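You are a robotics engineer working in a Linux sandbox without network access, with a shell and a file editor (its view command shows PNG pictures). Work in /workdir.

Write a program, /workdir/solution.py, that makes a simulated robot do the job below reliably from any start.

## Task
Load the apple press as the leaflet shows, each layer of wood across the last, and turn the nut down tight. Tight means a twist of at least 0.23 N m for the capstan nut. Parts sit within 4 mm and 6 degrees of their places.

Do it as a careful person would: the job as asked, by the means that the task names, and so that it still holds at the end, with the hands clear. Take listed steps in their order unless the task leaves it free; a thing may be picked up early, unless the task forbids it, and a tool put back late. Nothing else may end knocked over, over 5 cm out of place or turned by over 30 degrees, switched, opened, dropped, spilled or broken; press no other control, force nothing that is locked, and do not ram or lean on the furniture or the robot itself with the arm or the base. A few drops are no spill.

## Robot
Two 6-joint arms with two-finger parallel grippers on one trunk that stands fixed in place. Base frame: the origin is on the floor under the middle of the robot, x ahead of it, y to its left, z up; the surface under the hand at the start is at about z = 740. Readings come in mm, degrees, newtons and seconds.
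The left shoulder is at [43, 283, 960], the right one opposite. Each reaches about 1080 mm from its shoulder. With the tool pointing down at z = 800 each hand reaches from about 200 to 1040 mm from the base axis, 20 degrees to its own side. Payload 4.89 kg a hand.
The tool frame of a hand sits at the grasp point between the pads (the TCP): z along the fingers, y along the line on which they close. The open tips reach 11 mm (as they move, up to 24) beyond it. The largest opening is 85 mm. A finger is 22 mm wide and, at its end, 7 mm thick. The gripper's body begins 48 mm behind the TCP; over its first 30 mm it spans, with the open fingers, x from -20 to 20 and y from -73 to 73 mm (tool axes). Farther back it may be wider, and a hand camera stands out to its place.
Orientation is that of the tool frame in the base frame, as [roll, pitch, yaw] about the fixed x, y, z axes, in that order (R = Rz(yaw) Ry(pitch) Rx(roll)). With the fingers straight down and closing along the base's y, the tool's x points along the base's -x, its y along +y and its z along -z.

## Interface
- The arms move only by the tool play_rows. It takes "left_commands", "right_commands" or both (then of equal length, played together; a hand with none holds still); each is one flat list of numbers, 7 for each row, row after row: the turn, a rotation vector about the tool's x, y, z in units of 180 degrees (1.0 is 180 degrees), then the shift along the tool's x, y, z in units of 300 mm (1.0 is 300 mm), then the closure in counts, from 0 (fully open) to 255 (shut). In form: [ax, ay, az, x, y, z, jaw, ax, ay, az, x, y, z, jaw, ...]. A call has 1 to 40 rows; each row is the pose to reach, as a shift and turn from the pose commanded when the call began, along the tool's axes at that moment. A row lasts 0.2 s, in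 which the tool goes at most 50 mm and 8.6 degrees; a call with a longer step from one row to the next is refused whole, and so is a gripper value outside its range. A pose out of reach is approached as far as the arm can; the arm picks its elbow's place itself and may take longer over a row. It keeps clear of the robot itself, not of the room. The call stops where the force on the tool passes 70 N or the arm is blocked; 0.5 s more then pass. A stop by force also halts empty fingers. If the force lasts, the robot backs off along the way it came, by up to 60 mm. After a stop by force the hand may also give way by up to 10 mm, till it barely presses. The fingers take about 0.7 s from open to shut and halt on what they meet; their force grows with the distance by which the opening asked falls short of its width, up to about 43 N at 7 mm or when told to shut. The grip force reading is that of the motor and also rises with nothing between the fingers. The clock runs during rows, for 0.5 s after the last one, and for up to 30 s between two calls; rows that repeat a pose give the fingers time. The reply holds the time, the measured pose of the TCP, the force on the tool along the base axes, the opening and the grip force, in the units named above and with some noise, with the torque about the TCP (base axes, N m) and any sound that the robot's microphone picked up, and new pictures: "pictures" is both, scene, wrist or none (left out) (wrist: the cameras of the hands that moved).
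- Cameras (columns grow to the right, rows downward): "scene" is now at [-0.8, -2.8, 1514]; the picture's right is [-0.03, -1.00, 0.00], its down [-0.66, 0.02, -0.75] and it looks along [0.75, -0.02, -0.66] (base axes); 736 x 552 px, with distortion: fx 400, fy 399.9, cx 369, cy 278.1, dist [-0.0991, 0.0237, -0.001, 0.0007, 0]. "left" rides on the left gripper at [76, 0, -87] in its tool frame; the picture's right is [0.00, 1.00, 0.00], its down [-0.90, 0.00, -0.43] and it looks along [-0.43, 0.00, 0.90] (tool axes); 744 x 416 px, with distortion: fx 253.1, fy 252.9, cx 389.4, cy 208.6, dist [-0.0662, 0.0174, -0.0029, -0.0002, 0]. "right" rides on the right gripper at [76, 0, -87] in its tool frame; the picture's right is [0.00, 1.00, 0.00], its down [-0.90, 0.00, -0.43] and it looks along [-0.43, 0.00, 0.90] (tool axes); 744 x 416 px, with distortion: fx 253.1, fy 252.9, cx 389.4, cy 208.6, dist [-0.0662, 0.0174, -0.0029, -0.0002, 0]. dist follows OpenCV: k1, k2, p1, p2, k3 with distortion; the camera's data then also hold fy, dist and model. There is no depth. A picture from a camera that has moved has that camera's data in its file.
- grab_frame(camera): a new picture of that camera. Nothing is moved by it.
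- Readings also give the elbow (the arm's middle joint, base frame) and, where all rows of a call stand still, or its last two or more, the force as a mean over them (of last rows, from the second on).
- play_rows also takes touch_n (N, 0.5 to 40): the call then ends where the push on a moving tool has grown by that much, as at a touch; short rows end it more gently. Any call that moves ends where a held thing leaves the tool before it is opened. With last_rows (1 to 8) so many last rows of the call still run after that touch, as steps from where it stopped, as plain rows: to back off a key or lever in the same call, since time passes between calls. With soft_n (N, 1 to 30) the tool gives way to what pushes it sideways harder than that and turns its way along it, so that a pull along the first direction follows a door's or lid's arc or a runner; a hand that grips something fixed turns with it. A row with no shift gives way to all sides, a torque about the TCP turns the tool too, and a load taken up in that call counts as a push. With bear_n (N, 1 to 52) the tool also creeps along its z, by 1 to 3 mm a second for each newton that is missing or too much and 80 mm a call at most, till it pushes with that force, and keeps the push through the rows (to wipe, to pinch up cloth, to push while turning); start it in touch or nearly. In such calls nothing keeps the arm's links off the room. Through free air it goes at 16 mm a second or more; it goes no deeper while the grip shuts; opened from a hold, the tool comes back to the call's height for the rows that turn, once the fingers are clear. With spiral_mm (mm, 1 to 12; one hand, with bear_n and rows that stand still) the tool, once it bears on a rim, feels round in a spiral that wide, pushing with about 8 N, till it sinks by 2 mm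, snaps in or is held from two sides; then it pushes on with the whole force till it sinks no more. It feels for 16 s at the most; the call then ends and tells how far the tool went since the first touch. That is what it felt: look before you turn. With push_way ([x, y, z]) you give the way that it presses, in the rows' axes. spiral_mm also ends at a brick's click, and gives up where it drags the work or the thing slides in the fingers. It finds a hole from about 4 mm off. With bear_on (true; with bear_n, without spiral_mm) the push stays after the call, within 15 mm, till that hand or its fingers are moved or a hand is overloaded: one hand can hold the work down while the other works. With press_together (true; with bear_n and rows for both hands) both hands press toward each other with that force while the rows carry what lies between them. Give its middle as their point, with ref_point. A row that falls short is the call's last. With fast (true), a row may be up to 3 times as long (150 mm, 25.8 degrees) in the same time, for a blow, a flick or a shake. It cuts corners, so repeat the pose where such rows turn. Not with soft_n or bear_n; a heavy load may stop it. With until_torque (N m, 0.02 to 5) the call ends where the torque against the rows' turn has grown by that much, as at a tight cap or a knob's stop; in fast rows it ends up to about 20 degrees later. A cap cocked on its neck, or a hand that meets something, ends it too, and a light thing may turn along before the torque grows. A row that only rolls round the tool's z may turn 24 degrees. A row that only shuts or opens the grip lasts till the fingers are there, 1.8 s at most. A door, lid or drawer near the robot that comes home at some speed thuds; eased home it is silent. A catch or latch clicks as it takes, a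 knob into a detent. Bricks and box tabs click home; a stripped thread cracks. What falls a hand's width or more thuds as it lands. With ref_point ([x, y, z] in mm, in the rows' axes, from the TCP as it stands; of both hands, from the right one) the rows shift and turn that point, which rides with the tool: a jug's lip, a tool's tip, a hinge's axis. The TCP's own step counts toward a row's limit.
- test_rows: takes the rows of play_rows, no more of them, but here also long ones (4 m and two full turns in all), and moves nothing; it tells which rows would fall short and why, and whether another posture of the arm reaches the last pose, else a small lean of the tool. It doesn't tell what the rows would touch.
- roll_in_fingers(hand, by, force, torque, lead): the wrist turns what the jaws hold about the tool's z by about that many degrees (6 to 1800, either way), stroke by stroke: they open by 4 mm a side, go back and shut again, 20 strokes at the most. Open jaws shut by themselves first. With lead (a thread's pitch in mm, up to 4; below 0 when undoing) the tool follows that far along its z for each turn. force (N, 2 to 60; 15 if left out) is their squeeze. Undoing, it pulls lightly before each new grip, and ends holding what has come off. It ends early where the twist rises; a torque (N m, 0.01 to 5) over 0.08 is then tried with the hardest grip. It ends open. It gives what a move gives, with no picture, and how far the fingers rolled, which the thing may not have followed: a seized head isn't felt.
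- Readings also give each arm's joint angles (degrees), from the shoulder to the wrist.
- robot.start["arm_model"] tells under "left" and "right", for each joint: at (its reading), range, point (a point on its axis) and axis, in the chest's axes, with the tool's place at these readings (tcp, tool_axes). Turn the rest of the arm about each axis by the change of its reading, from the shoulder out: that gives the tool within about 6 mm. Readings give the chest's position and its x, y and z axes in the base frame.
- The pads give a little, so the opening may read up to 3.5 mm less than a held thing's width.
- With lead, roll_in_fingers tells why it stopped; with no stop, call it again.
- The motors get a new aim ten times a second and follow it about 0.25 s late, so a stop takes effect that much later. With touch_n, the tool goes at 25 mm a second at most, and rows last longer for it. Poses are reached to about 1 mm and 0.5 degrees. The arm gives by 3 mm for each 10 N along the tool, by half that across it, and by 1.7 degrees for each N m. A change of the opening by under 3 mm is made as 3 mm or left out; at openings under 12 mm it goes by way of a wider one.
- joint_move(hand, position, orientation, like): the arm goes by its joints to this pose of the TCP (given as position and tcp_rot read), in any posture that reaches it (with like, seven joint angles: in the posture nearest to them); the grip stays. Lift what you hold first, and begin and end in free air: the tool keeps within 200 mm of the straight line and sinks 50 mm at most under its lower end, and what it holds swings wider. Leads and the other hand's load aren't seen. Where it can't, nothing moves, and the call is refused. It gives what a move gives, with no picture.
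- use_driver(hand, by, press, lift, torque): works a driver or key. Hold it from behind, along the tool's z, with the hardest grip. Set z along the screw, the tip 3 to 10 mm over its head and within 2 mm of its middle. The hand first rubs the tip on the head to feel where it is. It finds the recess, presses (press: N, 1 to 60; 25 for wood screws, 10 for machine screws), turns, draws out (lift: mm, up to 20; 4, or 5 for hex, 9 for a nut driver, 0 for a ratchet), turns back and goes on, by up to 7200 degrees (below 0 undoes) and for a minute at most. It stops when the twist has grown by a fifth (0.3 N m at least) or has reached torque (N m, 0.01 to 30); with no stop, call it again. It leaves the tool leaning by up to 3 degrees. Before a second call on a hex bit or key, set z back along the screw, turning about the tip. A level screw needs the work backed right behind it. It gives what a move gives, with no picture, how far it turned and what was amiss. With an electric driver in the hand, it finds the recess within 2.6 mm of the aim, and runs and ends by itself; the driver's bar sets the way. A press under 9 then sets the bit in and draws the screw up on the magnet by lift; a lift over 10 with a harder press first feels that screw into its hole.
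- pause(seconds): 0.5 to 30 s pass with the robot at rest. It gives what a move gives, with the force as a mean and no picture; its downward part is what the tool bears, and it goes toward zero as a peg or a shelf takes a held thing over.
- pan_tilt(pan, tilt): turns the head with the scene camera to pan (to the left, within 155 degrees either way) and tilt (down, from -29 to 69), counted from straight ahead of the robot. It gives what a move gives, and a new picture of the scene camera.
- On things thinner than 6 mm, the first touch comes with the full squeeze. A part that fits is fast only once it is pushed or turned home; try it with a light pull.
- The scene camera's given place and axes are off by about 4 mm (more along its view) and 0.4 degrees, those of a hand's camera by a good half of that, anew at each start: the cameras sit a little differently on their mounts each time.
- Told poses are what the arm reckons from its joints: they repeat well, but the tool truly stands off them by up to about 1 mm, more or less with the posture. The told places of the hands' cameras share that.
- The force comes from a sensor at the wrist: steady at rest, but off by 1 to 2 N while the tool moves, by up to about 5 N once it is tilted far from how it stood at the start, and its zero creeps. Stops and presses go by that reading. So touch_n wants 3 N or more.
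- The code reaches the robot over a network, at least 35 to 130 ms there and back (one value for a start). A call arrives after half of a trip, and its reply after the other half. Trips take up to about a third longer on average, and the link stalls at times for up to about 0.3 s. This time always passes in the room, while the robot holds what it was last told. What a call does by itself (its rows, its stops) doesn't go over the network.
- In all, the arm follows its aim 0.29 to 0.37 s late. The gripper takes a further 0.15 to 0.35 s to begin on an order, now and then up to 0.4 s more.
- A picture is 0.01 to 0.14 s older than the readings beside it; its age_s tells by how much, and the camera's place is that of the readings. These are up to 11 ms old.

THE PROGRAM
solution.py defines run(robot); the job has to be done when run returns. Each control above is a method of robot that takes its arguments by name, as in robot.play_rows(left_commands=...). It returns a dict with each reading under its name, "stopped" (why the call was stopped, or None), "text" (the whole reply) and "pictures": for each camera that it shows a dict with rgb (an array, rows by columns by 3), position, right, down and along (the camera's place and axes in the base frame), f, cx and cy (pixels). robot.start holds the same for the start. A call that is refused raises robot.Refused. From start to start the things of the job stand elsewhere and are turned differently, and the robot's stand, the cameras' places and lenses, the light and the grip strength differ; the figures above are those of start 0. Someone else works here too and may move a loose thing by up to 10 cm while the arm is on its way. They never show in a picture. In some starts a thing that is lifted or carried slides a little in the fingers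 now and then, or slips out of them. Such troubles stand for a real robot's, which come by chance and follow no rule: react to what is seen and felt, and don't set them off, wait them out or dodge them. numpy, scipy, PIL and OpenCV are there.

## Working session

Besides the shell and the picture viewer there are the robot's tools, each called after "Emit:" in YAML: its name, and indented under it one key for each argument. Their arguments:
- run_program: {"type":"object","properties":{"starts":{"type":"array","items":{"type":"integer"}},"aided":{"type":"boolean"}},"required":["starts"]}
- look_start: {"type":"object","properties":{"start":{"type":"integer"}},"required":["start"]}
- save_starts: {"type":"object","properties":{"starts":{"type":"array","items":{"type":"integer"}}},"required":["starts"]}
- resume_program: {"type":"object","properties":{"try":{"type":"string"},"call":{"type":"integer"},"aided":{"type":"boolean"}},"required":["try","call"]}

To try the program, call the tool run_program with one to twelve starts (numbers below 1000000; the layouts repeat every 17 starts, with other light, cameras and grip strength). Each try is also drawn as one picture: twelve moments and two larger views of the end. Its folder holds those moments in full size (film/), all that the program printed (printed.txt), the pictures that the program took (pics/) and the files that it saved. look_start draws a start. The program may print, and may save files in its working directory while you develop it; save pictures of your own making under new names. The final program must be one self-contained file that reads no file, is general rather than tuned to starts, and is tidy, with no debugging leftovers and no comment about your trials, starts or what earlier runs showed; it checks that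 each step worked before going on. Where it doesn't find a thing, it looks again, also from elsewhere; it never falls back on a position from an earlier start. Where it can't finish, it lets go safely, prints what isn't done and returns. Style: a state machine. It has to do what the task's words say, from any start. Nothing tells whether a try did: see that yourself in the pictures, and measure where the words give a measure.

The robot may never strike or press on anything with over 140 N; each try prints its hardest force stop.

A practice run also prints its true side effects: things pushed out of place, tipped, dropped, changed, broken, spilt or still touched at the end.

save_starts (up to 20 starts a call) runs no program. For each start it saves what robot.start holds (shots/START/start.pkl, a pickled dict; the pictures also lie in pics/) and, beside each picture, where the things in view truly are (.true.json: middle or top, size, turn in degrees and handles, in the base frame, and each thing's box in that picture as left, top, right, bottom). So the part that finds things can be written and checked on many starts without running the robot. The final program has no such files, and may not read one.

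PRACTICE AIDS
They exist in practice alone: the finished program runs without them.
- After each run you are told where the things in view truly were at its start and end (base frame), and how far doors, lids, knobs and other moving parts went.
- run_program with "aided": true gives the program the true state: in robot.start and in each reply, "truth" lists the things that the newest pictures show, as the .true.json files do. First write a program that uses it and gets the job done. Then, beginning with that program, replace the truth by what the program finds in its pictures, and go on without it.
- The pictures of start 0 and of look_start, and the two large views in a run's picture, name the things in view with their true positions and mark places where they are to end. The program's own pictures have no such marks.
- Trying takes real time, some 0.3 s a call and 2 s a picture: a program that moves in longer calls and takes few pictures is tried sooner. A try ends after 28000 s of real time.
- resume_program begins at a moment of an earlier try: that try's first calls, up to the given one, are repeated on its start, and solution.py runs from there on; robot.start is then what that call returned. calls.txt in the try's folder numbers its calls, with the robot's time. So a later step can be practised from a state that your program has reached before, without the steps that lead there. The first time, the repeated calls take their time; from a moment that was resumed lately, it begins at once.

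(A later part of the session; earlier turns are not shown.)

```bash
cd /workdir && wc -l src/*.py dev/*.py && cat src/10_head.py src/20_shapes.py
```

```text
    90 src/10_head.py
   247 src/20_shapes.py
   220 src/30_vision.py
   187 src/40_search.py
   145 src/50_arm.py
   285 src/60_plan.py
   682 src/70_job.py
    40 dev/base0.py
    35 dev/base1.py
     5 dev/build.py
    27 dev/caltest.py
    12 dev/caltest2.py
    41 dev/cam.py
  1868 dev/clean.py
    22 dev/closeups.py
    61 dev/data.py
    41 dev/droptest.py
    76 dev/exp1.py
    12 dev/lg.py
    19 dev/mont.py
    32 dev/nutfit.py
    52 dev/padfit.py
    50 dev/plantest.py
    30 dev/rv.py
    34 dev/snap.py
    27 dev/survtest.py
   147 dev/tracer.py
  4487 total
"""Load the apple press as its leaflet shows and turn the capstan nut down tight.

The parts are found by matching their outlines in the cameras' pictures, grasps are chosen with a
model of the arms and the table, and a state machine carries out and checks one step at a time.
Units are mm, degrees and newtons; poses are 4 x 4 matrices in the base frame.
"""
import itertools
import math
from contextlib import suppress
from dataclasses import dataclass, field
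from enum import Enum, auto
from functools import lru_cache, reduce

import cv2
import numpy as np
from scipy import fft, ndimage
from scipy.spatial.transform import Rotation


class Setback(Exception):
    """A step did not work; the job recovers from it if it can."""


# ---------------------------------------------------------------------------------------------
# Poses
# ---------------------------------------------------------------------------------------------

X, Y, Z = np.eye(3)
TABLE = 740.0


def shift(x=0.0, y=0.0, z=0.0):
    pose = np.eye(4)
    pose[:3, 3] = x, y, z
    return pose


def turn(axis, degrees=1.0):
    pose = np.eye(4)
    pose[:3, :3] = cv2.Rodrigues(np.radians(degrees) * np.asarray(axis, float))[0]
    return pose


def inverse(pose):
    return np.linalg.inv(pose)


def carry(pose, points):
    """The points of a frame, seen from outside; pose may be a stack of poses."""
    return points @ np.swapaxes(pose[..., :3, :3], -1, -2) + pose[..., None, :3, 3]


def unit(vectors):
    return vectors / np.maximum(np.linalg.norm(vectors, axis=-1, keepdims=True), 1e-9)


def nudged(pose, step, pivot):
    """The pose shifted by step[:3] and turned by step[3:] about the pivot."""
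    return shift(*(pivot + step[:3])) @ turn(step[3:]) @ shift(*-pivot) @ pose


def raised(pose, height):
    return shift(z=height) @ pose


def backed(tool, distance):
    return tool @ shift(z=-distance)


def turn_vector(pose):
    return Rotation.from_matrix(pose[:3, :3]).as_rotvec(degrees=True)


def yaw_of(pose):
    return math.degrees(math.atan2(pose[1, 0], pose[0, 0]))


def tilt_of(pose):
    return math.degrees(math.acos(np.clip(pose[2, 2], -1, 1)))


def wrapped(degrees, period=360.0):
    return (degrees + period / 2) % period - period / 2


def apart(a, b):
    return float(np.linalg.norm(a[:3, 3] - b[:3, 3]))


DOWN = turn(Y, 180)
# ---------------------------------------------------------------------------------------------
# Shapes: a signed distance and a list of edge samples (point, tangent, rounding), about the
# middle of the underside
# ---------------------------------------------------------------------------------------------

def span(value, low, high):
    return np.maximum(low - value, value - high)


def within(*gaps):
    """Signed distance to the solid in which all the gaps are negative."""
    outside = np.sqrt(sum(np.maximum(gap, 0) ** 2 for gap in gaps))
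    return outside + np.minimum(reduce(np.maximum, gaps), 0)


def union(*distances):
    return reduce(np.minimum, distances)


def samples(points, tangents, rounding):
    """Edge samples. A rounded edge shows as an outline on either side of its middle line."""
    rows = np.hstack([points, np.broadcast_to(tangents, points.shape)])
    sides = (rounding, -rounding) if rounding else (0,)
    return np.vstack([np.c_[rows, np.full(len(rows), side)] for side in sides])


def line(start, end, rounding=0.0, gap=4.0):
    start, way = np.array(start, float), np.subtract(end, start)
    count = max(1, round(np.linalg.norm(way) / gap))
    return samples(start + np.outer((np.arange(count) + 0.5) / count, way), unit(way), rounding)


def arc(radius, z, rounding=0.0, gap=4.0, sweep=360.0):
    count = round(math.radians(sweep) * (radius + rounding) / gap)
    angle = np.radians(sweep) * (np.arange(count) + 0.5) / count
    cos, sin = np.cos(angle), np.sin(angle)
    points = np.c_[radius * cos, radius * sin, np.full(count, z)]
    return samples(points, np.c_[-sin, cos, 0 * cos], rounding)


def ball(centre, radius):
    return np.vstack([samples(np.array([centre], float), turn(Z, angle)[:3, 0], radius)
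                      for angle in range(0, 180, 36)])


def box(xs, ys, zs, gap=4.0):
    corners = list(itertools.product(xs, ys, zs))
    return np.vstack([line(a, b, gap=gap) for a, b in itertools.combinations(corners, 2)
                      if np.count_nonzero(np.subtract(a, b)) == 1])


def around(edges, count, start=0.0):
    """Copies of the edges, spread evenly round the z axis."""
    turns = [turn(Z, start + 360 * k / count)[:3, :3].T for k in range(count)]
    return np.vstack([np.c_[edges[:, :3] @ t, edges[:, 3:6] @ t, edges[:, 6]] for t in turns])


@dataclass(eq=False)
class Shape:
    """period: the turn after which it looks the same (0 if round). levels: the heights of its
    clearest edges. least: the match from which it counts as found. on_side: its pose, if it has
    one, when it has toppled over."""
    name: str
    solid: object
    edges: np.ndarray
    period: float
    height: float
    levels: tuple = ()
    least: float = 0.45
    on_side: object = None

    def __post_init__(self):
        points, tangents, rounding = np.hsplit(self.edges, [3, 6])
        sideways = unit(np.cross(tangents, Z + X / 100))
        ways = sideways, np.cross(tangents, sideways)
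        self.points = np.unique(np.vstack([points + rounding * way for way in ways]), axis=0)
        self.middle = np.array([0, points[:, 1].mean(), self.height / 2])
        self.radius = np.linalg.norm(self.points - self.middle, axis=1).max()

    def distance(self, points):
        x, y, z = np.moveaxis(points, -1, 0)
        return self.solid(x, y, z, np.sqrt(x * x + y * y))


PAN = Shape(
    'pan',
    lambda x, y, z, r: union(within(r - 107, span(z, 32, 40)),
                             within(span(r, 105.5, 111.7), span(z, 34, 57.5)),
                             within(r - 14, span(z, 40, 54)),
                             within(r - 5.5, span(z, 40, 198)) - 2),
    np.vstack([arc(105.5, 57.5, gap=7), arc(111.7, 57.5, gap=7), arc(102, 40, gap=7), arc(20, 40),
               line((0, 0, 58), (0, 0, 196), 7.5), arc(5.5, 200, gap=2)]),
    period=0, height=200, levels=(57,), least=0.35)

SPOUT = Shape(
    'spout',
    lambda x, y, z, r: within(span(x, 108, 130), abs(y) - 4, span(z, 34, 42)),
    np.vstack([line((111, 0, 43), (121, 0, 41), 6.2, gap=2),
               line((121, 0, 41), (131, 0, 32), 6.2, gap=2), line((134, -5, 37), (134, 5, 37))]),
    period=360, height=50)

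BAG = Shape(
    'bag',
    lambda x, y, z, r: within(span(r, 29, 55.5), span(z, 8, 25)) - 8,
    np.vstack([arc(55.5, 25, 8), arc(55.5, 8, 8), arc(29, 25, 8, gap=5), arc(29, 8, 8, gap=5),
               arc(25.5, 33), around(line((26, 0, 33), (55, 0, 33), gap=3), 6)]),
    period=60, height=33, levels=(27,))

CAGE = Shape(
    'cage',
    lambda x, y, z, r: within(span(r, 67.5, 75.5), span(z, 0, 85)),
    np.vstack([around(box((67.5, 75.5), (-8.3, 8.3), (0, 85), gap=16), 22)]
              + [arc(77, z, gap=12) for z in (10, 25, 60, 75)]),
    period=360 / 22, height=85, levels=(85,))

BOARD = Shape(
    'half-moon board',
    lambda x, y, z, r: union(within(span(r, 10, 63), -y, span(z, 0, 10)),
                             within(abs(x) - 45, span(y, 24, 40), span(z, 0, 26))),
    np.vstack([box((-45, 45), (24, 40), (10, 26))]
              + [arc(r, z, sweep=180) for r in (10, 63) for z in (0, 10)]
              + [around(line((10, 0, z), (63, 0, z)), 2) for z in (0, 10)]),
    period=360, height=26, levels=(16,), least=0.48)

BLOCK = Shape(
    'block',
    lambda x, y, z, r: within(abs(x) - 49.8, abs(y) - 10.8, span(z, 0.2, 21.8)),
    box((-49.8, 49.8), (-10.8, 10.8), (0.2, 21.8)),
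    period=180, height=22, levels=(22,), least=0.54)

BEAM = Shape(
    'beam',
    lambda x, y, z, r: within(abs(x) - 51.85, abs(y) - 16.85, span(z, 0.15, 19.85), 9 - r),
    np.vstack([box((-51.85, 51.85), (-16.85, 16.85), (0.15, 19.85))]
              + [arc(9, z, gap=2) for z in (0.15, 19.85)]),
    period=180, height=20, levels=(20,), least=0.56, on_side=shift(0, 10, 17) @ turn(X, 90))

WASHER = Shape(
    'washer',
    lambda x, y, z, r: within(span(r, 9, 20.65), span(z, 0, 7)),
    np.vstack([arc(r, z, gap=2.5) for r in (9, 20.65) for z in (0, 7)]),
    period=0, height=7, levels=(7,), least=0.55)

NUT = Shape(
    'nut',
    lambda x, y, z, r: union(within(span(r, 8, 14.8), span(z, 0, 30)),
                             within(span(abs(x), 12, 40), np.hypot(y, z - 16.5) - 5.3),
                             np.hypot(abs(x) - 40, np.hypot(y, z - 16.5)) - 7.3),
    np.vstack([arc(r, z, gap=3) for r in (8, 14.8) for z in (0, 30)]
              + [line((0, 0, 0), (0, 0, 30), 14.8, gap=3),
                 around(line((16, 0, 16.5), (35, 0, 16.5), 5.3, gap=3), 2),
                 around(ball((40, 0, 16.5), 7.3), 2)]),
    period=180, height=30, levels=(22,), on_side=shift(0, 15, 15) @ turn(X, 90))

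SLATE = Shape(
    'slate',
    lambda x, y, z, r: within(abs(x) - 140, abs(y) - 145, span(z, 0, 10)),
    box((-140, 140), (-145, 145), (0, 10), gap=10),
    period=180, height=10, levels=(5,))

RAILS = Shape(
    'rails',
    lambda x, y, z, r: within(abs(x) - 30, span(abs(y), 9, 17), span(z, 0, 8)),
    around(box((-30, 30), (9, 17), (0, 8)), 2),
    period=180, height=8)

LEAFLET = Shape(
    'leaflet',
    lambda x, y, z, r: within(abs(y) - 210, -z, (x - 94) * 0.876 + z * 0.483,
                              (-x - 97) * 0.986 + z * 0.167),
    np.vstack([line((x, -210, z), (x, 210, z), gap=10) for x, z in ((94, 0), (-52, 265), (-97, 0))]
              + [line((94, y, 0), (-52, y, 265), gap=10) for y in (-210, 210)]),
    period=360, height=265, levels=(0, 265))

CLOTH = Shape(
    'cloth',
    lambda x, y, z, r: within(0.87 * (r - 105) + 0.5 * z, span(z, 0, 108)),
    arc(105, 0, gap=20),
    period=0, height=108)

# The pads of the open hand as its own camera sees them, in the tool frame.
PADS = Shape(
    'pads',
    lambda x, y, z, r: np.ones_like(x),
    np.vstack([line(*np.multiply(ends, (1, side, 1)), gap=1.5) for side in (1, -1) for ends in (
        [(11, 44.1, -25), (11, 44.1, 7)], [(11, 49.25, -25), (11, 49.25, 7)],
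        [(-10.5, 42.5, -22), (-10.5, 42.5, 7)], [(-8, 42.5, 10.2), (7, 42.5, 10.2)],
        [(11, 44.5, 7.15), (11, 48.5, 7.15)], [(11, 44.5, -26.8), (11, 48.5, -26.8)])]),
    period=360, height=0)


@dataclass(eq=False)
class Thing:
    """A shape at a pose. match is the share of its outline that the views bore out."""
    shape: Shape
    pose: np.ndarray
    match: float = 0.0
    views: list = field(default_factory=list)

    @property
    def middle(self):
        return carry(self.pose, self.shape.middle[None])[0]

    @property
    def points(self):
        return carry(self.pose, self.shape.points)

    @property
    def toppled(self):
        return self.shape.on_side is not None and tilt_of(self.pose) > 55

    def distance(self, points):
        return self.shape.distance((points - self.pose[:3, 3]) @ self.pose[:3, :3])


def clearance(points, things, limit):
    """Each point's distance from the nearest of the things, counted up to the limit."""
    gaps = np.full(points.shape[:-1], float(limit))
    for thing in things:
        near = ((points - thing.middle) ** 2).sum(-1) < (thing.shape.radius + limit) ** 2
        if near.any():
            gaps[near] = np.minimum(gaps[near], thing.distance(points[near]))
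    return gaps


def fingertip(width):
    """How far the fingertips reach beyond the TCP at this opening."""
    return math.sqrt(57.5 ** 2 - (width / 2 - 5.7) ** 2) - 33.0


def gripper_pieces(width):
    """The hand as convex pieces in the tool frame: (x range, outline in y and z), both sides."""
    pad, tip = width / 2, fingertip(width)
    finger = [
        ((-11, 11), [(pad, tip), (pad + 7, tip), (pad + 12.5, tip - 6), (pad + 12.5, tip - 38),
                     (pad, tip - 38)]),
        ((-13.5, 13.5), [(pad + 8, tip - 30), (pad + 30, tip - 42), (pad + 32, tip - 52),
                         (pad, tip - 52), (pad, tip - 38)]),
        ((-19.5, 19.5), [(pad + 2, tip - 46), (pad + 13, tip - 46), (19, -88), (7, -84)]),
        ((-11, 11), [(pad + 18, tip - 46), (pad + 32, tip - 48), (64 + pad / 4, -73), (38, -100),
                     (25, -95)])]
    mirrored = [(xs, [(-y, z) for y, z in outline]) for xs, outline in finger]
    body = [((-24, 24), [(-38, -72), (38, -72), (38, -100), (-38, -100)]),
            ((-38, 38), [(-38, -90), (38, -90), (38, -190), (-38, -190)]),
            ((-55, -30), [(-20, -80), (20, -80), (20, -116), (-20, -116)]),
            ((38, 98), [(-22, -74), (22, -74), (22, -112), (-22, -112)])]
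    return finger + mirrored + body
```

```bash
cd /workdir && cat src/30_vision.py
```

```text
# ---------------------------------------------------------------------------------------------
# Pictures, and fitting a shape's outline to them
# ---------------------------------------------------------------------------------------------

RAY_STEPS = np.r_[0:20:2, 20:110:4, 110:260:7.0]
SAMPLES_PER_PIXEL = 2
EDGE_CONTRAST = 0.05
STRAY = 0.08
CAMERA_ERROR = (1.7, 1.7, 3.2, 0.16, 0.16, 0.16, 1.4, 1.4, 1.2)
FIXED = (0.05, 0.05, 0.05, 0.02, 0.02, 0.02)
CLOSE = (1.5, 1.5, 1.0, 1.5, 1.5, 1.5)
STANDING = (4, 4, 0.05, 0.05, 0.05, 1)
LEVEL = (2.5, 2.5, 0.3, 0.2, 0.2, 3)
LYING = (3, 3, 6, 7, 7, 4)
TUMBLED = (4, 4, 9, 14, 14, 5)


def sample(image, at, method=cv2.INTER_LINEAR):
    return cv2.remap(image, at.astype(np.float32), None, method, borderMode=cv2.BORDER_REPLICATE)


class View:
    """One picture with its camera, and the told pose and opening of the hand that carries it.

    error is shared by all views of a camera: its shift and turn on the mount, and the arm's
    offset. drift is what the arm's posture adds to that offset in this view alone.
    """

    def __init__(self, picture, error, tool=None, width=0.0):
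        self.error, self.tool, self.drift = error, tool, np.zeros(3)
        self.told = shift(*picture['position'])
        u, _, v = np.linalg.svd(np.array([picture['right'], picture['down'], picture['along']]).T)
        self.told[:3, :3] = u @ v
        self.focal = np.array([picture['f'], picture.get('fy', picture['f'])])
        self.centre = np.array([picture['cx'], picture['cy']]) - 0.5
        self.lens = picture.get('dist', [0] * 5)
        self.image = cv2.GaussianBlur(picture['rgb'][..., :3].astype(np.float32) + 25, (0, 0), 0.6)
        self.free = np.zeros(self.image.shape[:2], np.uint8)
        self.free[3:-3, 3:-3] = 1
        if tool is not None:
            self.mask_fingers(width)

    @property
    def pose(self):
        mount = shift(*self.error[:3]) @ turn(self.error[3:6])
        return shift(*self.error[6:] + self.drift) @ self.told @ mount

    def project(self, points):
        pose = self.pose
        x, y, depth = np.moveaxis((points - pose[:3, 3]) @ pose[:3, :3], -1, 0)
        x, y = x / np.maximum(depth, 1e-3), y / np.maximum(depth, 1e-3)
        k1, k2, p1, p2, k3 = self.lens
        r2 = np.minimum(x * x + y * y, 5)
        gain = 1 + r2 * (k1 + r2 * (k2 + r2 * k3))
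        bent = np.stack([x * gain + 2 * p1 * x * y + p2 * (r2 + 2 * x * x),
                         y * gain + 2 * p2 * x * y + p1 * (r2 + 2 * y * y)], -1)
        return np.clip(bent * self.focal + self.centre, -5000, 5000)

    def mask_fingers(self, width):
        hand, tool = np.zeros_like(self.free), shift(*self.error[6:]) @ self.tool
        for xs, outline in gripper_pieces(width)[:-3]:
            corners = carry(tool, np.array([(x, y, z) for x in xs for y, z in outline], float))
            cv2.fillConvexPoly(hand, cv2.convexHull(self.project(corners).astype(np.int32)), 1)
        self.free[cv2.dilate(hand, np.ones((9, 9), np.uint8)) > 0] = 0

    def shows(self, pixels):
        height, width = self.free.shape
        return self.free[np.clip(pixels[..., 1], 0, height - 1).astype(int),
                         np.clip(pixels[..., 0], 0, width - 1).astype(int)] > 0

    def edges_across(self, pixels, normals, reach):
        """The strength (0 to 1) of the edges that cross each normal, up to reach pixels away."""
        count = reach * SAMPLES_PER_PIXEL + 2
        across = np.arange(-count, count + 1)[:, None] / SAMPLES_PER_PIXEL * normals[:, None]
        along = 1.5 * normals[:, None, ::-1] * (1, -1)
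        a, b, c = (sample(self.image, pixels[:, None] + across + k * along, cv2.INTER_CUBIC)
                   for k in (-1, 0, 1))
        mean = (a + b + c) / 3
        rise, drift = (mean[:, 2:] - mean[:, :-2]) ** 2, ((c - a)[:, 1:-1] / 3) ** 2
        steep = rise.sum(-1)
        peak = (steep[:, 1:-1] >= steep[:, :-2]) & (steep[:, 1:-1] > steep[:, 2:])
        contrast = ((rise - 2 * drift) / mean[:, 1:-1] ** 2).sum(-1)
        slope = np.sqrt(np.maximum(contrast, 0))[:, 1:-1] * peak
        return slope ** 2 / (slope ** 2 + EDGE_CONTRAST * slope + EDGE_CONTRAST ** 2 / 4)


def outline(thing, eye, others=()):
    """The points and tangents of the thing's edges that nothing hides from the eye."""
    edges = thing.shape.edges
    points, tangents = carry(thing.pose, edges[:, :3]), edges[:, 3:6] @ thing.pose[:3, :3].T
    points = points + edges[:, 6:] * unit(np.cross(tangents, eye - points))
    rays = points[:, None] + unit(eye - points)[:, None] * RAY_STEPS[:, None]
    seen = thing.distance(rays[:, RAY_STEPS < 2 * thing.shape.radius]).min(1) > -0.2
    seen[seen] = clearance(rays[seen][:, 3:], others, 0).min(1, initial=0) > -1
    return points[seen], tangents[seen]


class Trace:
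    """A thing's outline laid over one view, with the picture's edges on either side of it."""

    def __init__(self, thing, view, others, reach):
        points, tangents = outline(thing, view.pose[:3, 3], others)
        pixels = view.project(points)
        along = view.project(points + tangents) - pixels
        scale = view.focal[0] / np.linalg.norm(points - view.pose[:3, 3], axis=1)
        keep = view.shows(pixels) | (thing.shape is PADS)
        keep &= np.linalg.norm(along, axis=1) > 0.3 * scale
        self.points, self.pixels = points[keep], pixels[keep]
        self.normals = unit(along[keep])[:, ::-1] * (1, -1)
        self.view, self.reach = view, reach

    def slopes(self, pivot, axes=np.eye(3)):
        """How far each sample moves across its edge for each mm and degree of motion."""
        pull = np.stack([((self.view.project(self.points + axis) - self.pixels) * self.normals)
                         .sum(1) for axis in np.eye(3)], 1)
        return np.hstack([pull @ axes, np.radians(np.cross(self.points - pivot, pull)) @ axes])

    def edges(self):
        return self.view.edges_across(self.pixels, self.normals, self.reach)


def offsets_of(edges):
    return (np.arange(edges.shape[1]) - edges.shape[1] // 2) / SAMPLES_PER_PIXEL


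def support(edges, moves, blur):
    """How well each sample lies on an edge after each of the moves (samples by moves)."""
    size = math.ceil(2.5 * blur * SAMPLES_PER_PIXEL)
    padded = np.pad(edges, ((0, 0), (size + 1, size + 1)))
    bell = np.exp(-0.5 * (np.arange(-size, size + 1) / SAMPLES_PER_PIXEL / blur) ** 2)
    table = reduce(np.maximum, (gain * np.roll(padded, k - size, 1) for k, gain in enumerate(bell)))
    index = np.rint(moves * SAMPLES_PER_PIXEL).astype(int) + table.shape[1] // 2
    return np.take_along_axis(table, np.clip(index, 0, table.shape[1] - 1), 1)


def settle(edges, slopes, step, prior, spread, blurs):
    """Refine a step so that the samples fall on the nearest strong edges, near the prior."""
    offsets = offsets_of(edges)
    stiffness = np.diag(4 / np.asarray(spread, float) ** 2)
    for blur in blurs:
        pull = edges ** 2 * np.exp(-0.5 * ((offsets - (slopes @ step)[:, None]) / blur) ** 2)
        pull /= (pull.sum(1, keepdims=True) + STRAY) * blur ** 2
        normal = slopes.T @ (slopes * pull.sum(1, keepdims=True)) + stiffness
        step = np.linalg.solve(normal, slopes.T @ (pull @ offsets) + stiffness @ prior)
    return step


def best_step(edges, slopes, prior, spread, tries):
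    """The step that lays the samples best on the edges, and the share that it lays on them."""
    reach = offsets_of(edges)[-1]
    starts = [np.zeros(len(spread))]
    if reach > 5:
        random, some = np.random.default_rng(0), slice(None, None, 1 + len(edges) // 400)
        steps = random.normal(size=(tries, len(spread))) * random.uniform(0.2, 1.2, (tries, 1)) * spread
        scores = support(edges[some], slopes[some] @ steps.T, max(1.5, reach / 8)).mean(0)
        starts += list(steps[np.argsort(-scores)[:6]])
    blurs = np.geomspace(max(1.5, reach / 6), 0.8, 8)
    steps = np.array([settle(edges, slopes, start, prior, spread, blurs) for start in starts])
    scores = support(edges, slopes @ steps.T, 1.0).mean(0)
    best = np.argmax(scores - 0.003 * (((steps - prior) / spread) ** 2).sum(1))
    return steps[best], float(scores[best])


def traces_of(thing, views, others, reach):
    others = [other for other in others if other is not thing and other.shape is not CLOTH]
    traces = (Trace(thing, view, others, reach) for view in views)
    return [trace for trace in traces if len(trace.points) >= 8]


def fit(thing, views, others, spread, frame=None, tries=800):
    """The thing at the pose near its own that fits the views best.

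    spread gives the likely error along and about the axes of the frame, or else of the thing.
    """
    spread, total = np.asarray(spread, float), np.zeros(6)
    axes = (thing.pose if frame is None else frame)[:3, :3]
    pivot = thing.middle if frame is None else frame[:3, 3]
    others = [other for other in others if other is not thing]
    pixel = min((np.linalg.norm(view.pose[:3, 3] - thing.middle) / view.focal[0] for view in views),
                default=1.0)
    levers = np.cross(axes.T[:, None], thing.points - pivot) * (1, 1, 0.5)
    doubt = max(spread[:3] * (1, 1, 0.5)) + max(np.radians(spread[3:]) * abs(levers).max((1, 2)))
    for reach in (int(np.clip(2 * doubt / pixel, 5, 36)), 5, 4):
        traces = traces_of(thing, views, others, reach)
        if not traces:
            return Thing(thing.shape, thing.pose)
        step, match = best_step(np.vstack([trace.edges() for trace in traces]),
                                np.vstack([trace.slopes(pivot, axes) for trace in traces]),
                                -total, spread, tries)
        pose = nudged(thing.pose, np.r_[axes @ step[:3], axes @ step[3:]], pivot)
        thing, total, pivot = Thing(thing.shape, pose, match, views), total + step, pivot + axes @ step[:3]
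    return thing


def calibrate(error, views, pan, spread):
    """Correct a hand camera's error by its own pads, and so that all its views agree on the pan."""
    spread, total = np.r_[CAMERA_ERROR, spread], np.r_[error, np.zeros(6)]
    for reach, count in ((14, 0), (7, 8), (5, 8), (4, 8)):
        pads = [Trace(Thing(PADS, shift(*error[6:]) @ view.tool), view, (), reach)
                for view in views[:5]]
        traces, slopes = pads + traces_of(pan, best_views(pan, views, count), (), reach), []
        for trace in traces:
            eye, moves = trace.view.pose, trace.slopes(pan.middle) * (trace not in pads)
            slopes.append(np.c_[-trace.slopes(eye[:3, 3], eye[:3, :3]), -moves[:, :3], moves])
        step, _ = best_step(np.vstack([trace.edges() for trace in traces]), np.vstack(slopes),
                            -total, spread, 4000)
        total += step
        error += step[:9]
        pan.pose = nudged(pan.pose, step[9:], pan.middle)


def best_views(thing, views, count):
    """The views that show the thing largest and most completely."""
    points = carry(thing.pose, thing.shape.edges[::5, :3])

    def worth(view):
        sight = view.pose[:3, 3] - thing.middle
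        shown = view.shows(view.project(points)).mean()
        return shown ** 2 * view.focal[0] * sight[2] / (sight @ sight)
    return [view for view in sorted(views, key=worth, reverse=True)[:count] if worth(view) > 0.02]
```

```bash
cd /workdir && cat src/40_search.py src/50_arm.py
```

```text
# ---------------------------------------------------------------------------------------------
# Searching the table: the views are flattened into plans, and outlines are slid over them
# ---------------------------------------------------------------------------------------------

AREA = (330, -740), (1130, 740)
WIDE_AREA = (250, -800), (1350, 800)
BEYOND_DOUBT = 0.12


class Plan:
    """What the views show from above, at any height, in a rectangle of the table."""

    def __init__(self, views, low, high, cell=2.0):
        self.views, self.cell = views, cell
        xs, ys = (np.arange(a, b, cell) for a, b in zip(low, high))
        self.cells = np.stack(np.meshgrid(xs, ys, indexing='ij'), -1)
        self.size = [fft.next_fast_len(n + 80) for n in self.cells.shape[:2]]
        self.spectrum = lru_cache(None)(lambda z: fft.fft2(self.mean(z, edge_field), self.size))

    def points(self, z):
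        return np.dstack([self.cells, np.full(self.cells.shape[:2], z)])

    def mean(self, z, measure):
        """A measure of the flattened views, with most weight on those from straight above."""
        points, total, weights = self.points(z), 0, 1e-4
        for view in self.views:
            sight = view.pose[:3, 3] - points
            pixels = view.project(points)
            weight = (ndimage.minimum_filter(view.shows(pixels), 3) * view.focal[0] ** 2
                      * sight[..., 2] ** 6 / (sight ** 2).sum(-1) ** 4)
            total = total + weight * measure(sample(view.image, pixels))
            weights = weights + weight
        return total / weights

    def scores(self, lying):
        """For each cell, how well the outline fits when moved there at its best yaw, and that yaw."""
        shape = lying.shape
        points, tangents = outline(lying, lying.middle + 3000 * Z)
        spots = (points[:, 0] + 1j * points[:, 1]) / self.cell
        ways = -np.exp(2j * np.arctan2(tangents[:, 1], tangents[:, 0]))
        levels = [points[:, 2].mean()] if lying.toppled else lying.pose[2, 3] + np.array(shape.levels)
        layers = [(self.spectrum(8 * round(z / 8)),
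                   (abs(tangents[:, 2]) < 0.8) & (abs(points[:, 2] - z) < 22)) for z in levels]
        rows, columns = self.cells.shape[:2]
        best, yaws = np.full((rows, columns), -1.0), np.zeros((rows, columns))
        period = 360 if lying.toppled else shape.period or 1
        for yaw in np.arange(0, period, min(6, 120 * self.cell / shape.radius)):
            rotor, product = np.exp(1j * math.radians(yaw)), 0
            for spectrum, keep in layers:
                at, stencil = np.round(spots[keep] * rotor), np.zeros(self.size, np.complex64)
                np.add.at(stencil, (at.real.astype(int), at.imag.astype(int)), ways[keep] * rotor ** 2)
                product = product + spectrum * fft.fft2(stencil).conj() / keep.sum()
            score = fft.ifft2(product)[:rows, :columns].real
            yaws[score > best] = yaw
            best = np.maximum(best, score)
        return best, yaws

    def fits(self, lying, spread, known):
        """The thing fitted at each free spot where its outline shows, the clearest first."""
        best, yaws = self.scores(lying)
        size = max(7, round(lying.shape.radius / self.cell / 5))
        peaks = map(tuple, np.argwhere(best == ndimage.maximum_filter(best, size)))
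        for cell in sorted(peaks, key=lambda cell: -best[cell])[:300]:
            guess = Thing(lying.shape, shift(*self.cells[cell]) @ turn(Z, yaws[cell]) @ lying.pose)
            if not any(overlap(guess, thing) for thing in known):
                frame = shift(*guess.middle) @ turn(Z, yaws[cell])
                views = best_views(guess, self.views, 3)
                yield judged(fit(guess, views, known, spread, frame, tries=400), known)

    def find(self, shape, count, known, rests=((shift(z=TABLE), STANDING),), spare=20):
        """Up to count things of the shape that the views bear out, apart from the known ones.

        rests are the ways in which it may lie, each with its spread; they are tried until it is
        found beyond doubt.
        """
        fits, found = [], []
        for pose, spread in rests:
            fits += itertools.islice(self.fits(Thing(shape, pose), spread, known), count + spare)
            found = []
            for thing in sorted(fits, key=lambda thing: -thing.match):
                if (len(found) < count and is_real(thing)
                        and not any(overlap(thing, other) for other in found + known)):
                    found.append(thing)
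            if len(found) == count and found[-1].match > shape.least + BEYOND_DOUBT:
                break
        return found


def edge_field(image):
    """For each cell an edge's strength and twice its direction, as a complex number."""
    across, along = np.gradient(np.log(cv2.GaussianBlur(image, (0, 0), 0.7)), axis=(0, 1))
    edge = ((across + 1j * along) ** 2).sum(-1)
    strength = np.sqrt(abs(edge))
    return edge / (strength * (strength + 2 * EDGE_CONTRAST) + 1e-9)


def redness(image):
    return np.log(image[..., 0] * image[..., 2] / image[..., 1] ** 2)


def overlap(a, b):
    """Whether two things claim the same place."""
    if ((a.shape is SLATE) != (b.shape is SLATE) or b.shape is CLOTH
            or np.linalg.norm(a.middle - b.middle) > a.shape.radius + b.shape.radius):
        return False
    upper = a.points[a.points[:, 2] >= a.middle[2]]
    return np.mean(b.distance(upper) < 1) > 0.2 or np.mean(a.distance(b.points) < -2) > 0.15


def judged(thing, known):
    """The thing, matched only by edges that no known thing accounts for; not at all if it floats."""
    lowest = thing.points[:, 2].min() - TABLE
    if lowest < -8 or lowest > 44 and clearance(thing.points, known, 15).min() > 14:
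        return Thing(thing.shape, thing.pose)
    if thing.match < thing.shape.least - 0.1:
        return thing
    own = []
    for trace in traces_of(thing, thing.views, known, 3):
        keep = np.ones(len(trace.points), bool)
        for other in known:
            if other.shape is not CLOTH and apart(thing.pose, other.pose) < 330:
                theirs = Trace(other, trace.view, (), 0)
                gaps = trace.pixels[:, None] - theirs.pixels
                keep &= ~((abs((gaps * theirs.normals).sum(-1)) < 1.3) & ((gaps ** 2).sum(-1) < 36)
                          & (abs(trace.normals @ theirs.normals.T) > 0.97)).any(1)
        own += list(support(trace.edges(), np.zeros((len(keep), 1)), 1.0)[keep, 0])
    return Thing(thing.shape, thing.pose, sum(own) / (len(own) + 1), thing.views)


def is_real(thing):
    """Whether the match is good enough; a block, whose outline is so plain, must be pale too."""
    if thing.shape is not BLOCK or thing.match <= thing.shape.least:
        return thing.match > thing.shape.least
    top = carry(thing.pose, np.array([(x, y, 22.0) for x in range(-40, 41, 10) for y in (-5, 5)]))
    return np.median([np.median(sample(view.image, view.project(top[None]))[..., 1])
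                      / np.median(view.image[view.free > 0, 1])
                      for view in thing.views]) > 1


def find_pan(views):
    for pan in Plan(views, *AREA, cell=3).find(PAN, 1, []):
        return fit(pan, best_views(pan, views, 8), [], STANDING)
    raise Setback('the pan is not found')


def find_spout(pan, views):
    views = best_views(pan, views, 8)
    fits = [fit(Thing(SPOUT, pan.pose @ turn(Z, yaw)), views, [pan], (0.3, 0.3, 0.3, 0.1, 0.1, 3),
                tries=40) for yaw in range(0, 360, 8)]
    spout = max(fits, key=lambda spout: spout.match)
    if not is_real(spout):
        raise Setback('the spout is not found')
    return Thing(SPOUT, shift(*pan.pose[:3, 3]) @ turn(Z, yaw_of(spout.pose)), spout.match)


def find_rails(slates, views, known):
    """The two low rails that stand near a corner of one slate."""
    guesses = [Thing(RAILS, slate.pose @ turn(Z, yaw) @ shift(70, -90, 10) @ turn(Z, 90))
               for slate in slates for yaw in (0, 180)]
    fits = [fit(guess, best_views(guess, views, 4), known, (1, 1, 0.3, 0.1, 0.1, 0.5))
            for guess in guesses]
    return sorted(fits, key=lambda rails: -rails.match)[:1]


def find_cloth(views, known):
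    """The largest red patch that belongs to nothing known."""
    plan = Plan(views, *WIDE_AREA, cell=6)
    points = plan.points(TABLE + 40)
    red = (plan.mean(TABLE + 40, redness) > 0.45) & (clearance(points, known, 30) >= 30)
    patches, count = ndimage.label(ndimage.binary_closing(red, iterations=round(15 / plan.cell)))
    areas = ndimage.sum_labels(red, patches, range(1, count + 1)) * plan.cell ** 2
    if count == 0 or areas.max() < 3000:
        return []
    patch = plan.cells[patches == np.argmax(areas) + 1]
    return [Thing(CLOTH, shift(*(patch.min(0) + patch.max(0)) / 2, TABLE))]


def find_leaflet(overview, views, known):
    """The leaflet's stand: the guess of which the greatest length of outline is borne out."""
    def length(leaflet):
        traces = traces_of(leaflet, leaflet.views, known, 1)
        return leaflet.match * sum(len(trace.points) for trace in traces)
    plan = Plan([overview], *WIDE_AREA, cell=5)
    guesses = plan.find(LEAFLET, 4, known, [(shift(z=TABLE), (12, 20, 3, 0.3, 0.3, 2))], spare=100)
    fits = [fit(guess, [overview] + best_views(guess, views, 4), known, (6, 6, 0.5, 0.1, 0.1, 1))
            for guess in guesses]
    return sorted(fits, key=length)[-1:]
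# ---------------------------------------------------------------------------------------------
# The arms
# ---------------------------------------------------------------------------------------------

OPEN = 85.3
UPPER_ARM, FOREARM, WRIST_SIDE, WRIST_LINK, HAND_LENGTH = 425.0, 392.0, 134.1, 100.0, 242.0
LINK_RADIUS = 55.0
FULL_STRETCH = 811.0
FULL_ROLL = 170.0
TOUCH = 5.0


@lru_cache(None)
def hand_points(width):
    """Points all over the hand's surface, in the tool frame."""
    points = []
    for (left, right), corners in gripper_pieces(width):
        gap = 4 if max(z for _, z in corners) > 0 else 9
        for a, b in zip(corners, corners[1:] + corners[:1]):
            rim = np.linspace(a, b, math.ceil(math.dist(a, b) / gap), endpoint=False)
            for x in np.linspace(left, right, math.ceil((right - left) / gap) + 1):
                points.append(np.c_[np.full(len(rim), x), rim])
    return np.vstack(points)


def glide(start, goal, step, swing=8.0, axis=Z, long_way=False):
    """Poses along the straight line to the goal, turning about the axis as far as they can."""
    *vector, scalar = Rotation.from_matrix((goal @ inverse(start))[:3, :3]).as_quat()
    spin = wrapped(2 * math.degrees(math.atan2(axis @ vector, scalar)))
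    rest = turn_vector(turn(axis, -spin) @ goal @ inverse(start))
    if long_way:
        spin -= math.copysign(360, spin)
    count = math.ceil(max(apart(start, goal) / step, (abs(spin) + np.linalg.norm(rest)) / swing, 1))
    poses = []
    for share in np.arange(1, count + 1) / count:
        pose = turn(axis, share * spin) @ turn(rest, share) @ start
        pose[:3, 3] = start[:3, 3] + share * (goal[:3, 3] - start[:3, 3])
        poses.append(pose)
    return poses


class Arm:
    def __init__(self, robot, side):
        self.robot, self.side = robot, side
        self.sign = 1 if side == 'left' else -1
        self.base = np.add(robot.start['chest position'], robot.start['arm_model'][side]['point'][0])
        self.home = shift(400, self.sign * 560, TABLE + 410) @ DOWN
        self.error = np.zeros(9)
        self.read(robot.start)
        self.opening, self.idle_torque = self.width, 0.0

    @property
    def pose(self):
        return shift(*self.error[6:]) @ self.told

    def read(self, reply):
        self.told = shift(*reply[f'{self.side}_position'])
        self.told[:3, :3] = Rotation.from_euler('xyz', reply[f'{self.side}_tcp_rot'], True).as_matrix()
        self.width = reply[f'{self.side}_grip_width']
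        self.force = np.array(reply.get(f'{self.side}_mean force', reply[f'{self.side}_wrist_force']))
        self.torque = np.array(reply[f'{self.side}_torque'])

    def torque_about(self, point):
        """The torque on the tool about the upright axis through the point."""
        return self.torque[2] + np.cross((self.pose[:3, 3] - point) / 1000, self.force)[2]

    def posture(self, poses):
        """For each tool pose: how far the arm stretches, the wrist's roll, points along its links."""
        fingers = poses[..., :3, 2]
        wrist = poses[..., :3, 3] - HAND_LENGTH * fingers
        x, y, _ = np.moveaxis(wrist - self.base, -1, 0)
        heading = np.arctan2(y, x) + self.sign * np.arcsin(np.minimum(WRIST_SIDE / np.hypot(x, y), 1))
        ahead = np.stack([np.cos(heading), np.sin(heading), 0 * heading], -1)
        sideways = np.cross(Z, ahead)
        link = unit(np.cross(fingers, sideways))
        inner = wrist - WRIST_LINK * link
        joint = inner + self.sign * WRIST_SIDE * sideways
        out, up = ((joint - self.base) * ahead).sum(-1), joint[..., 2] - self.base[2]
        stretch = np.hypot(out, up)
        bend = (UPPER_ARM ** 2 + stretch ** 2 - FOREARM ** 2) / (2 * UPPER_ARM * stretch)
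        rise = (np.arctan2(up, out) + np.arccos(np.clip(bend, -1, 1)))[..., None]
        elbow = self.base + UPPER_ARM * (np.cos(rise) * ahead + np.sin(rise) * Z)
        roll = np.degrees(np.arctan2((link * poses[..., :3, 1]).sum(-1),
                                     -(link * poses[..., :3, 0]).sum(-1)))
        chain = [elbow, joint, inner, wrist, wrist + 80 * fingers]
        links = [a + share * (b - a) for a, b in zip(chain, chain[1:]) for share in (0.4, 0.7, 1)]
        return stretch, roll, np.stack(links, -2)

    def strain(self, poses, leeway=0.0):
        """How awkward each pose is for the arm; infinite where it is out of reach."""
        stretch, roll, _ = self.posture(poses)
        across = -self.sign * poses[..., 1, 3]
        cost = (np.maximum(stretch - 740, 0) / 35) ** 2 + (np.maximum(abs(roll) - 120, 0) / 35) ** 2
        possible = np.maximum(span(stretch, 250, FULL_STRETCH), abs(roll) - FULL_ROLL) < leeway
        possible &= across < 330 + 10 * leeway
        return np.where(possible, cost + np.maximum(across, 0) / 100, np.inf)

    def homeward(self, pose):
        """The level direction from the pose to the shoulder."""
        return unit((self.base - pose[:3, 3]) * (1, 1, 0))

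    def can_follow(self, poses):
        poses = np.array(poses)
        unbroken = abs(np.diff(self.posture(poses)[1])).max(initial=0) < 90
        return unbroken and np.isfinite(self.strain(poses, leeway=4)).all()

    def play(self, poses, **options):
        """Play the poses as rows. True if a touch or a torque that was asked for ended them."""
        closure = 255 * (1 - min(self.opening, OPEN) / OPEN)
        poses = list(poses)
        while poses:
            origin, rows = inverse(self.pose), []
            while poses and len(rows) < 40:
                local = origin @ poses[0]
                if rows and np.linalg.norm(turn_vector(local)) > 160:
                    break
                rows.append([*turn_vector(local) / 180, *local[:3, 3] / 300, closure])
                goal = poses.pop(0)
            try:
                reply = self.robot.play_rows(**{f'{self.side}_commands': np.ravel(rows).tolist()},
                                             pictures='none', **options)
            except self.robot.Refused as refusal:
                raise Setback(f'the {self.side} arm refused a move: {refusal}') from refusal
            self.read(reply)
            stopped = reply['stopped']
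            if stopped and options and 'asked' in stopped:
                return True
            if stopped or apart(self.pose, goal) > 12:
                raise Setback(stopped or f'the {self.side} arm fell short')
        return False

    def move(self, goal, step=20.0):
        self.play(glide(self.pose, goal, step) + [goal])

    def feel(self, goal, step=5.0, touch=TOUCH):
        """Move slowly toward the goal. True if something was touched on the way."""
        return self.play(glide(self.pose, goal, step, swing=3), touch_n=touch)

    def grip(self, opening):
        self.opening = opening
        self.play([self.pose] * 3)

    def look(self):
        reply = self.robot.grab_frame(camera=self.side)
        return View(reply['pictures'][self.side], self.error, self.told, self.width)
```

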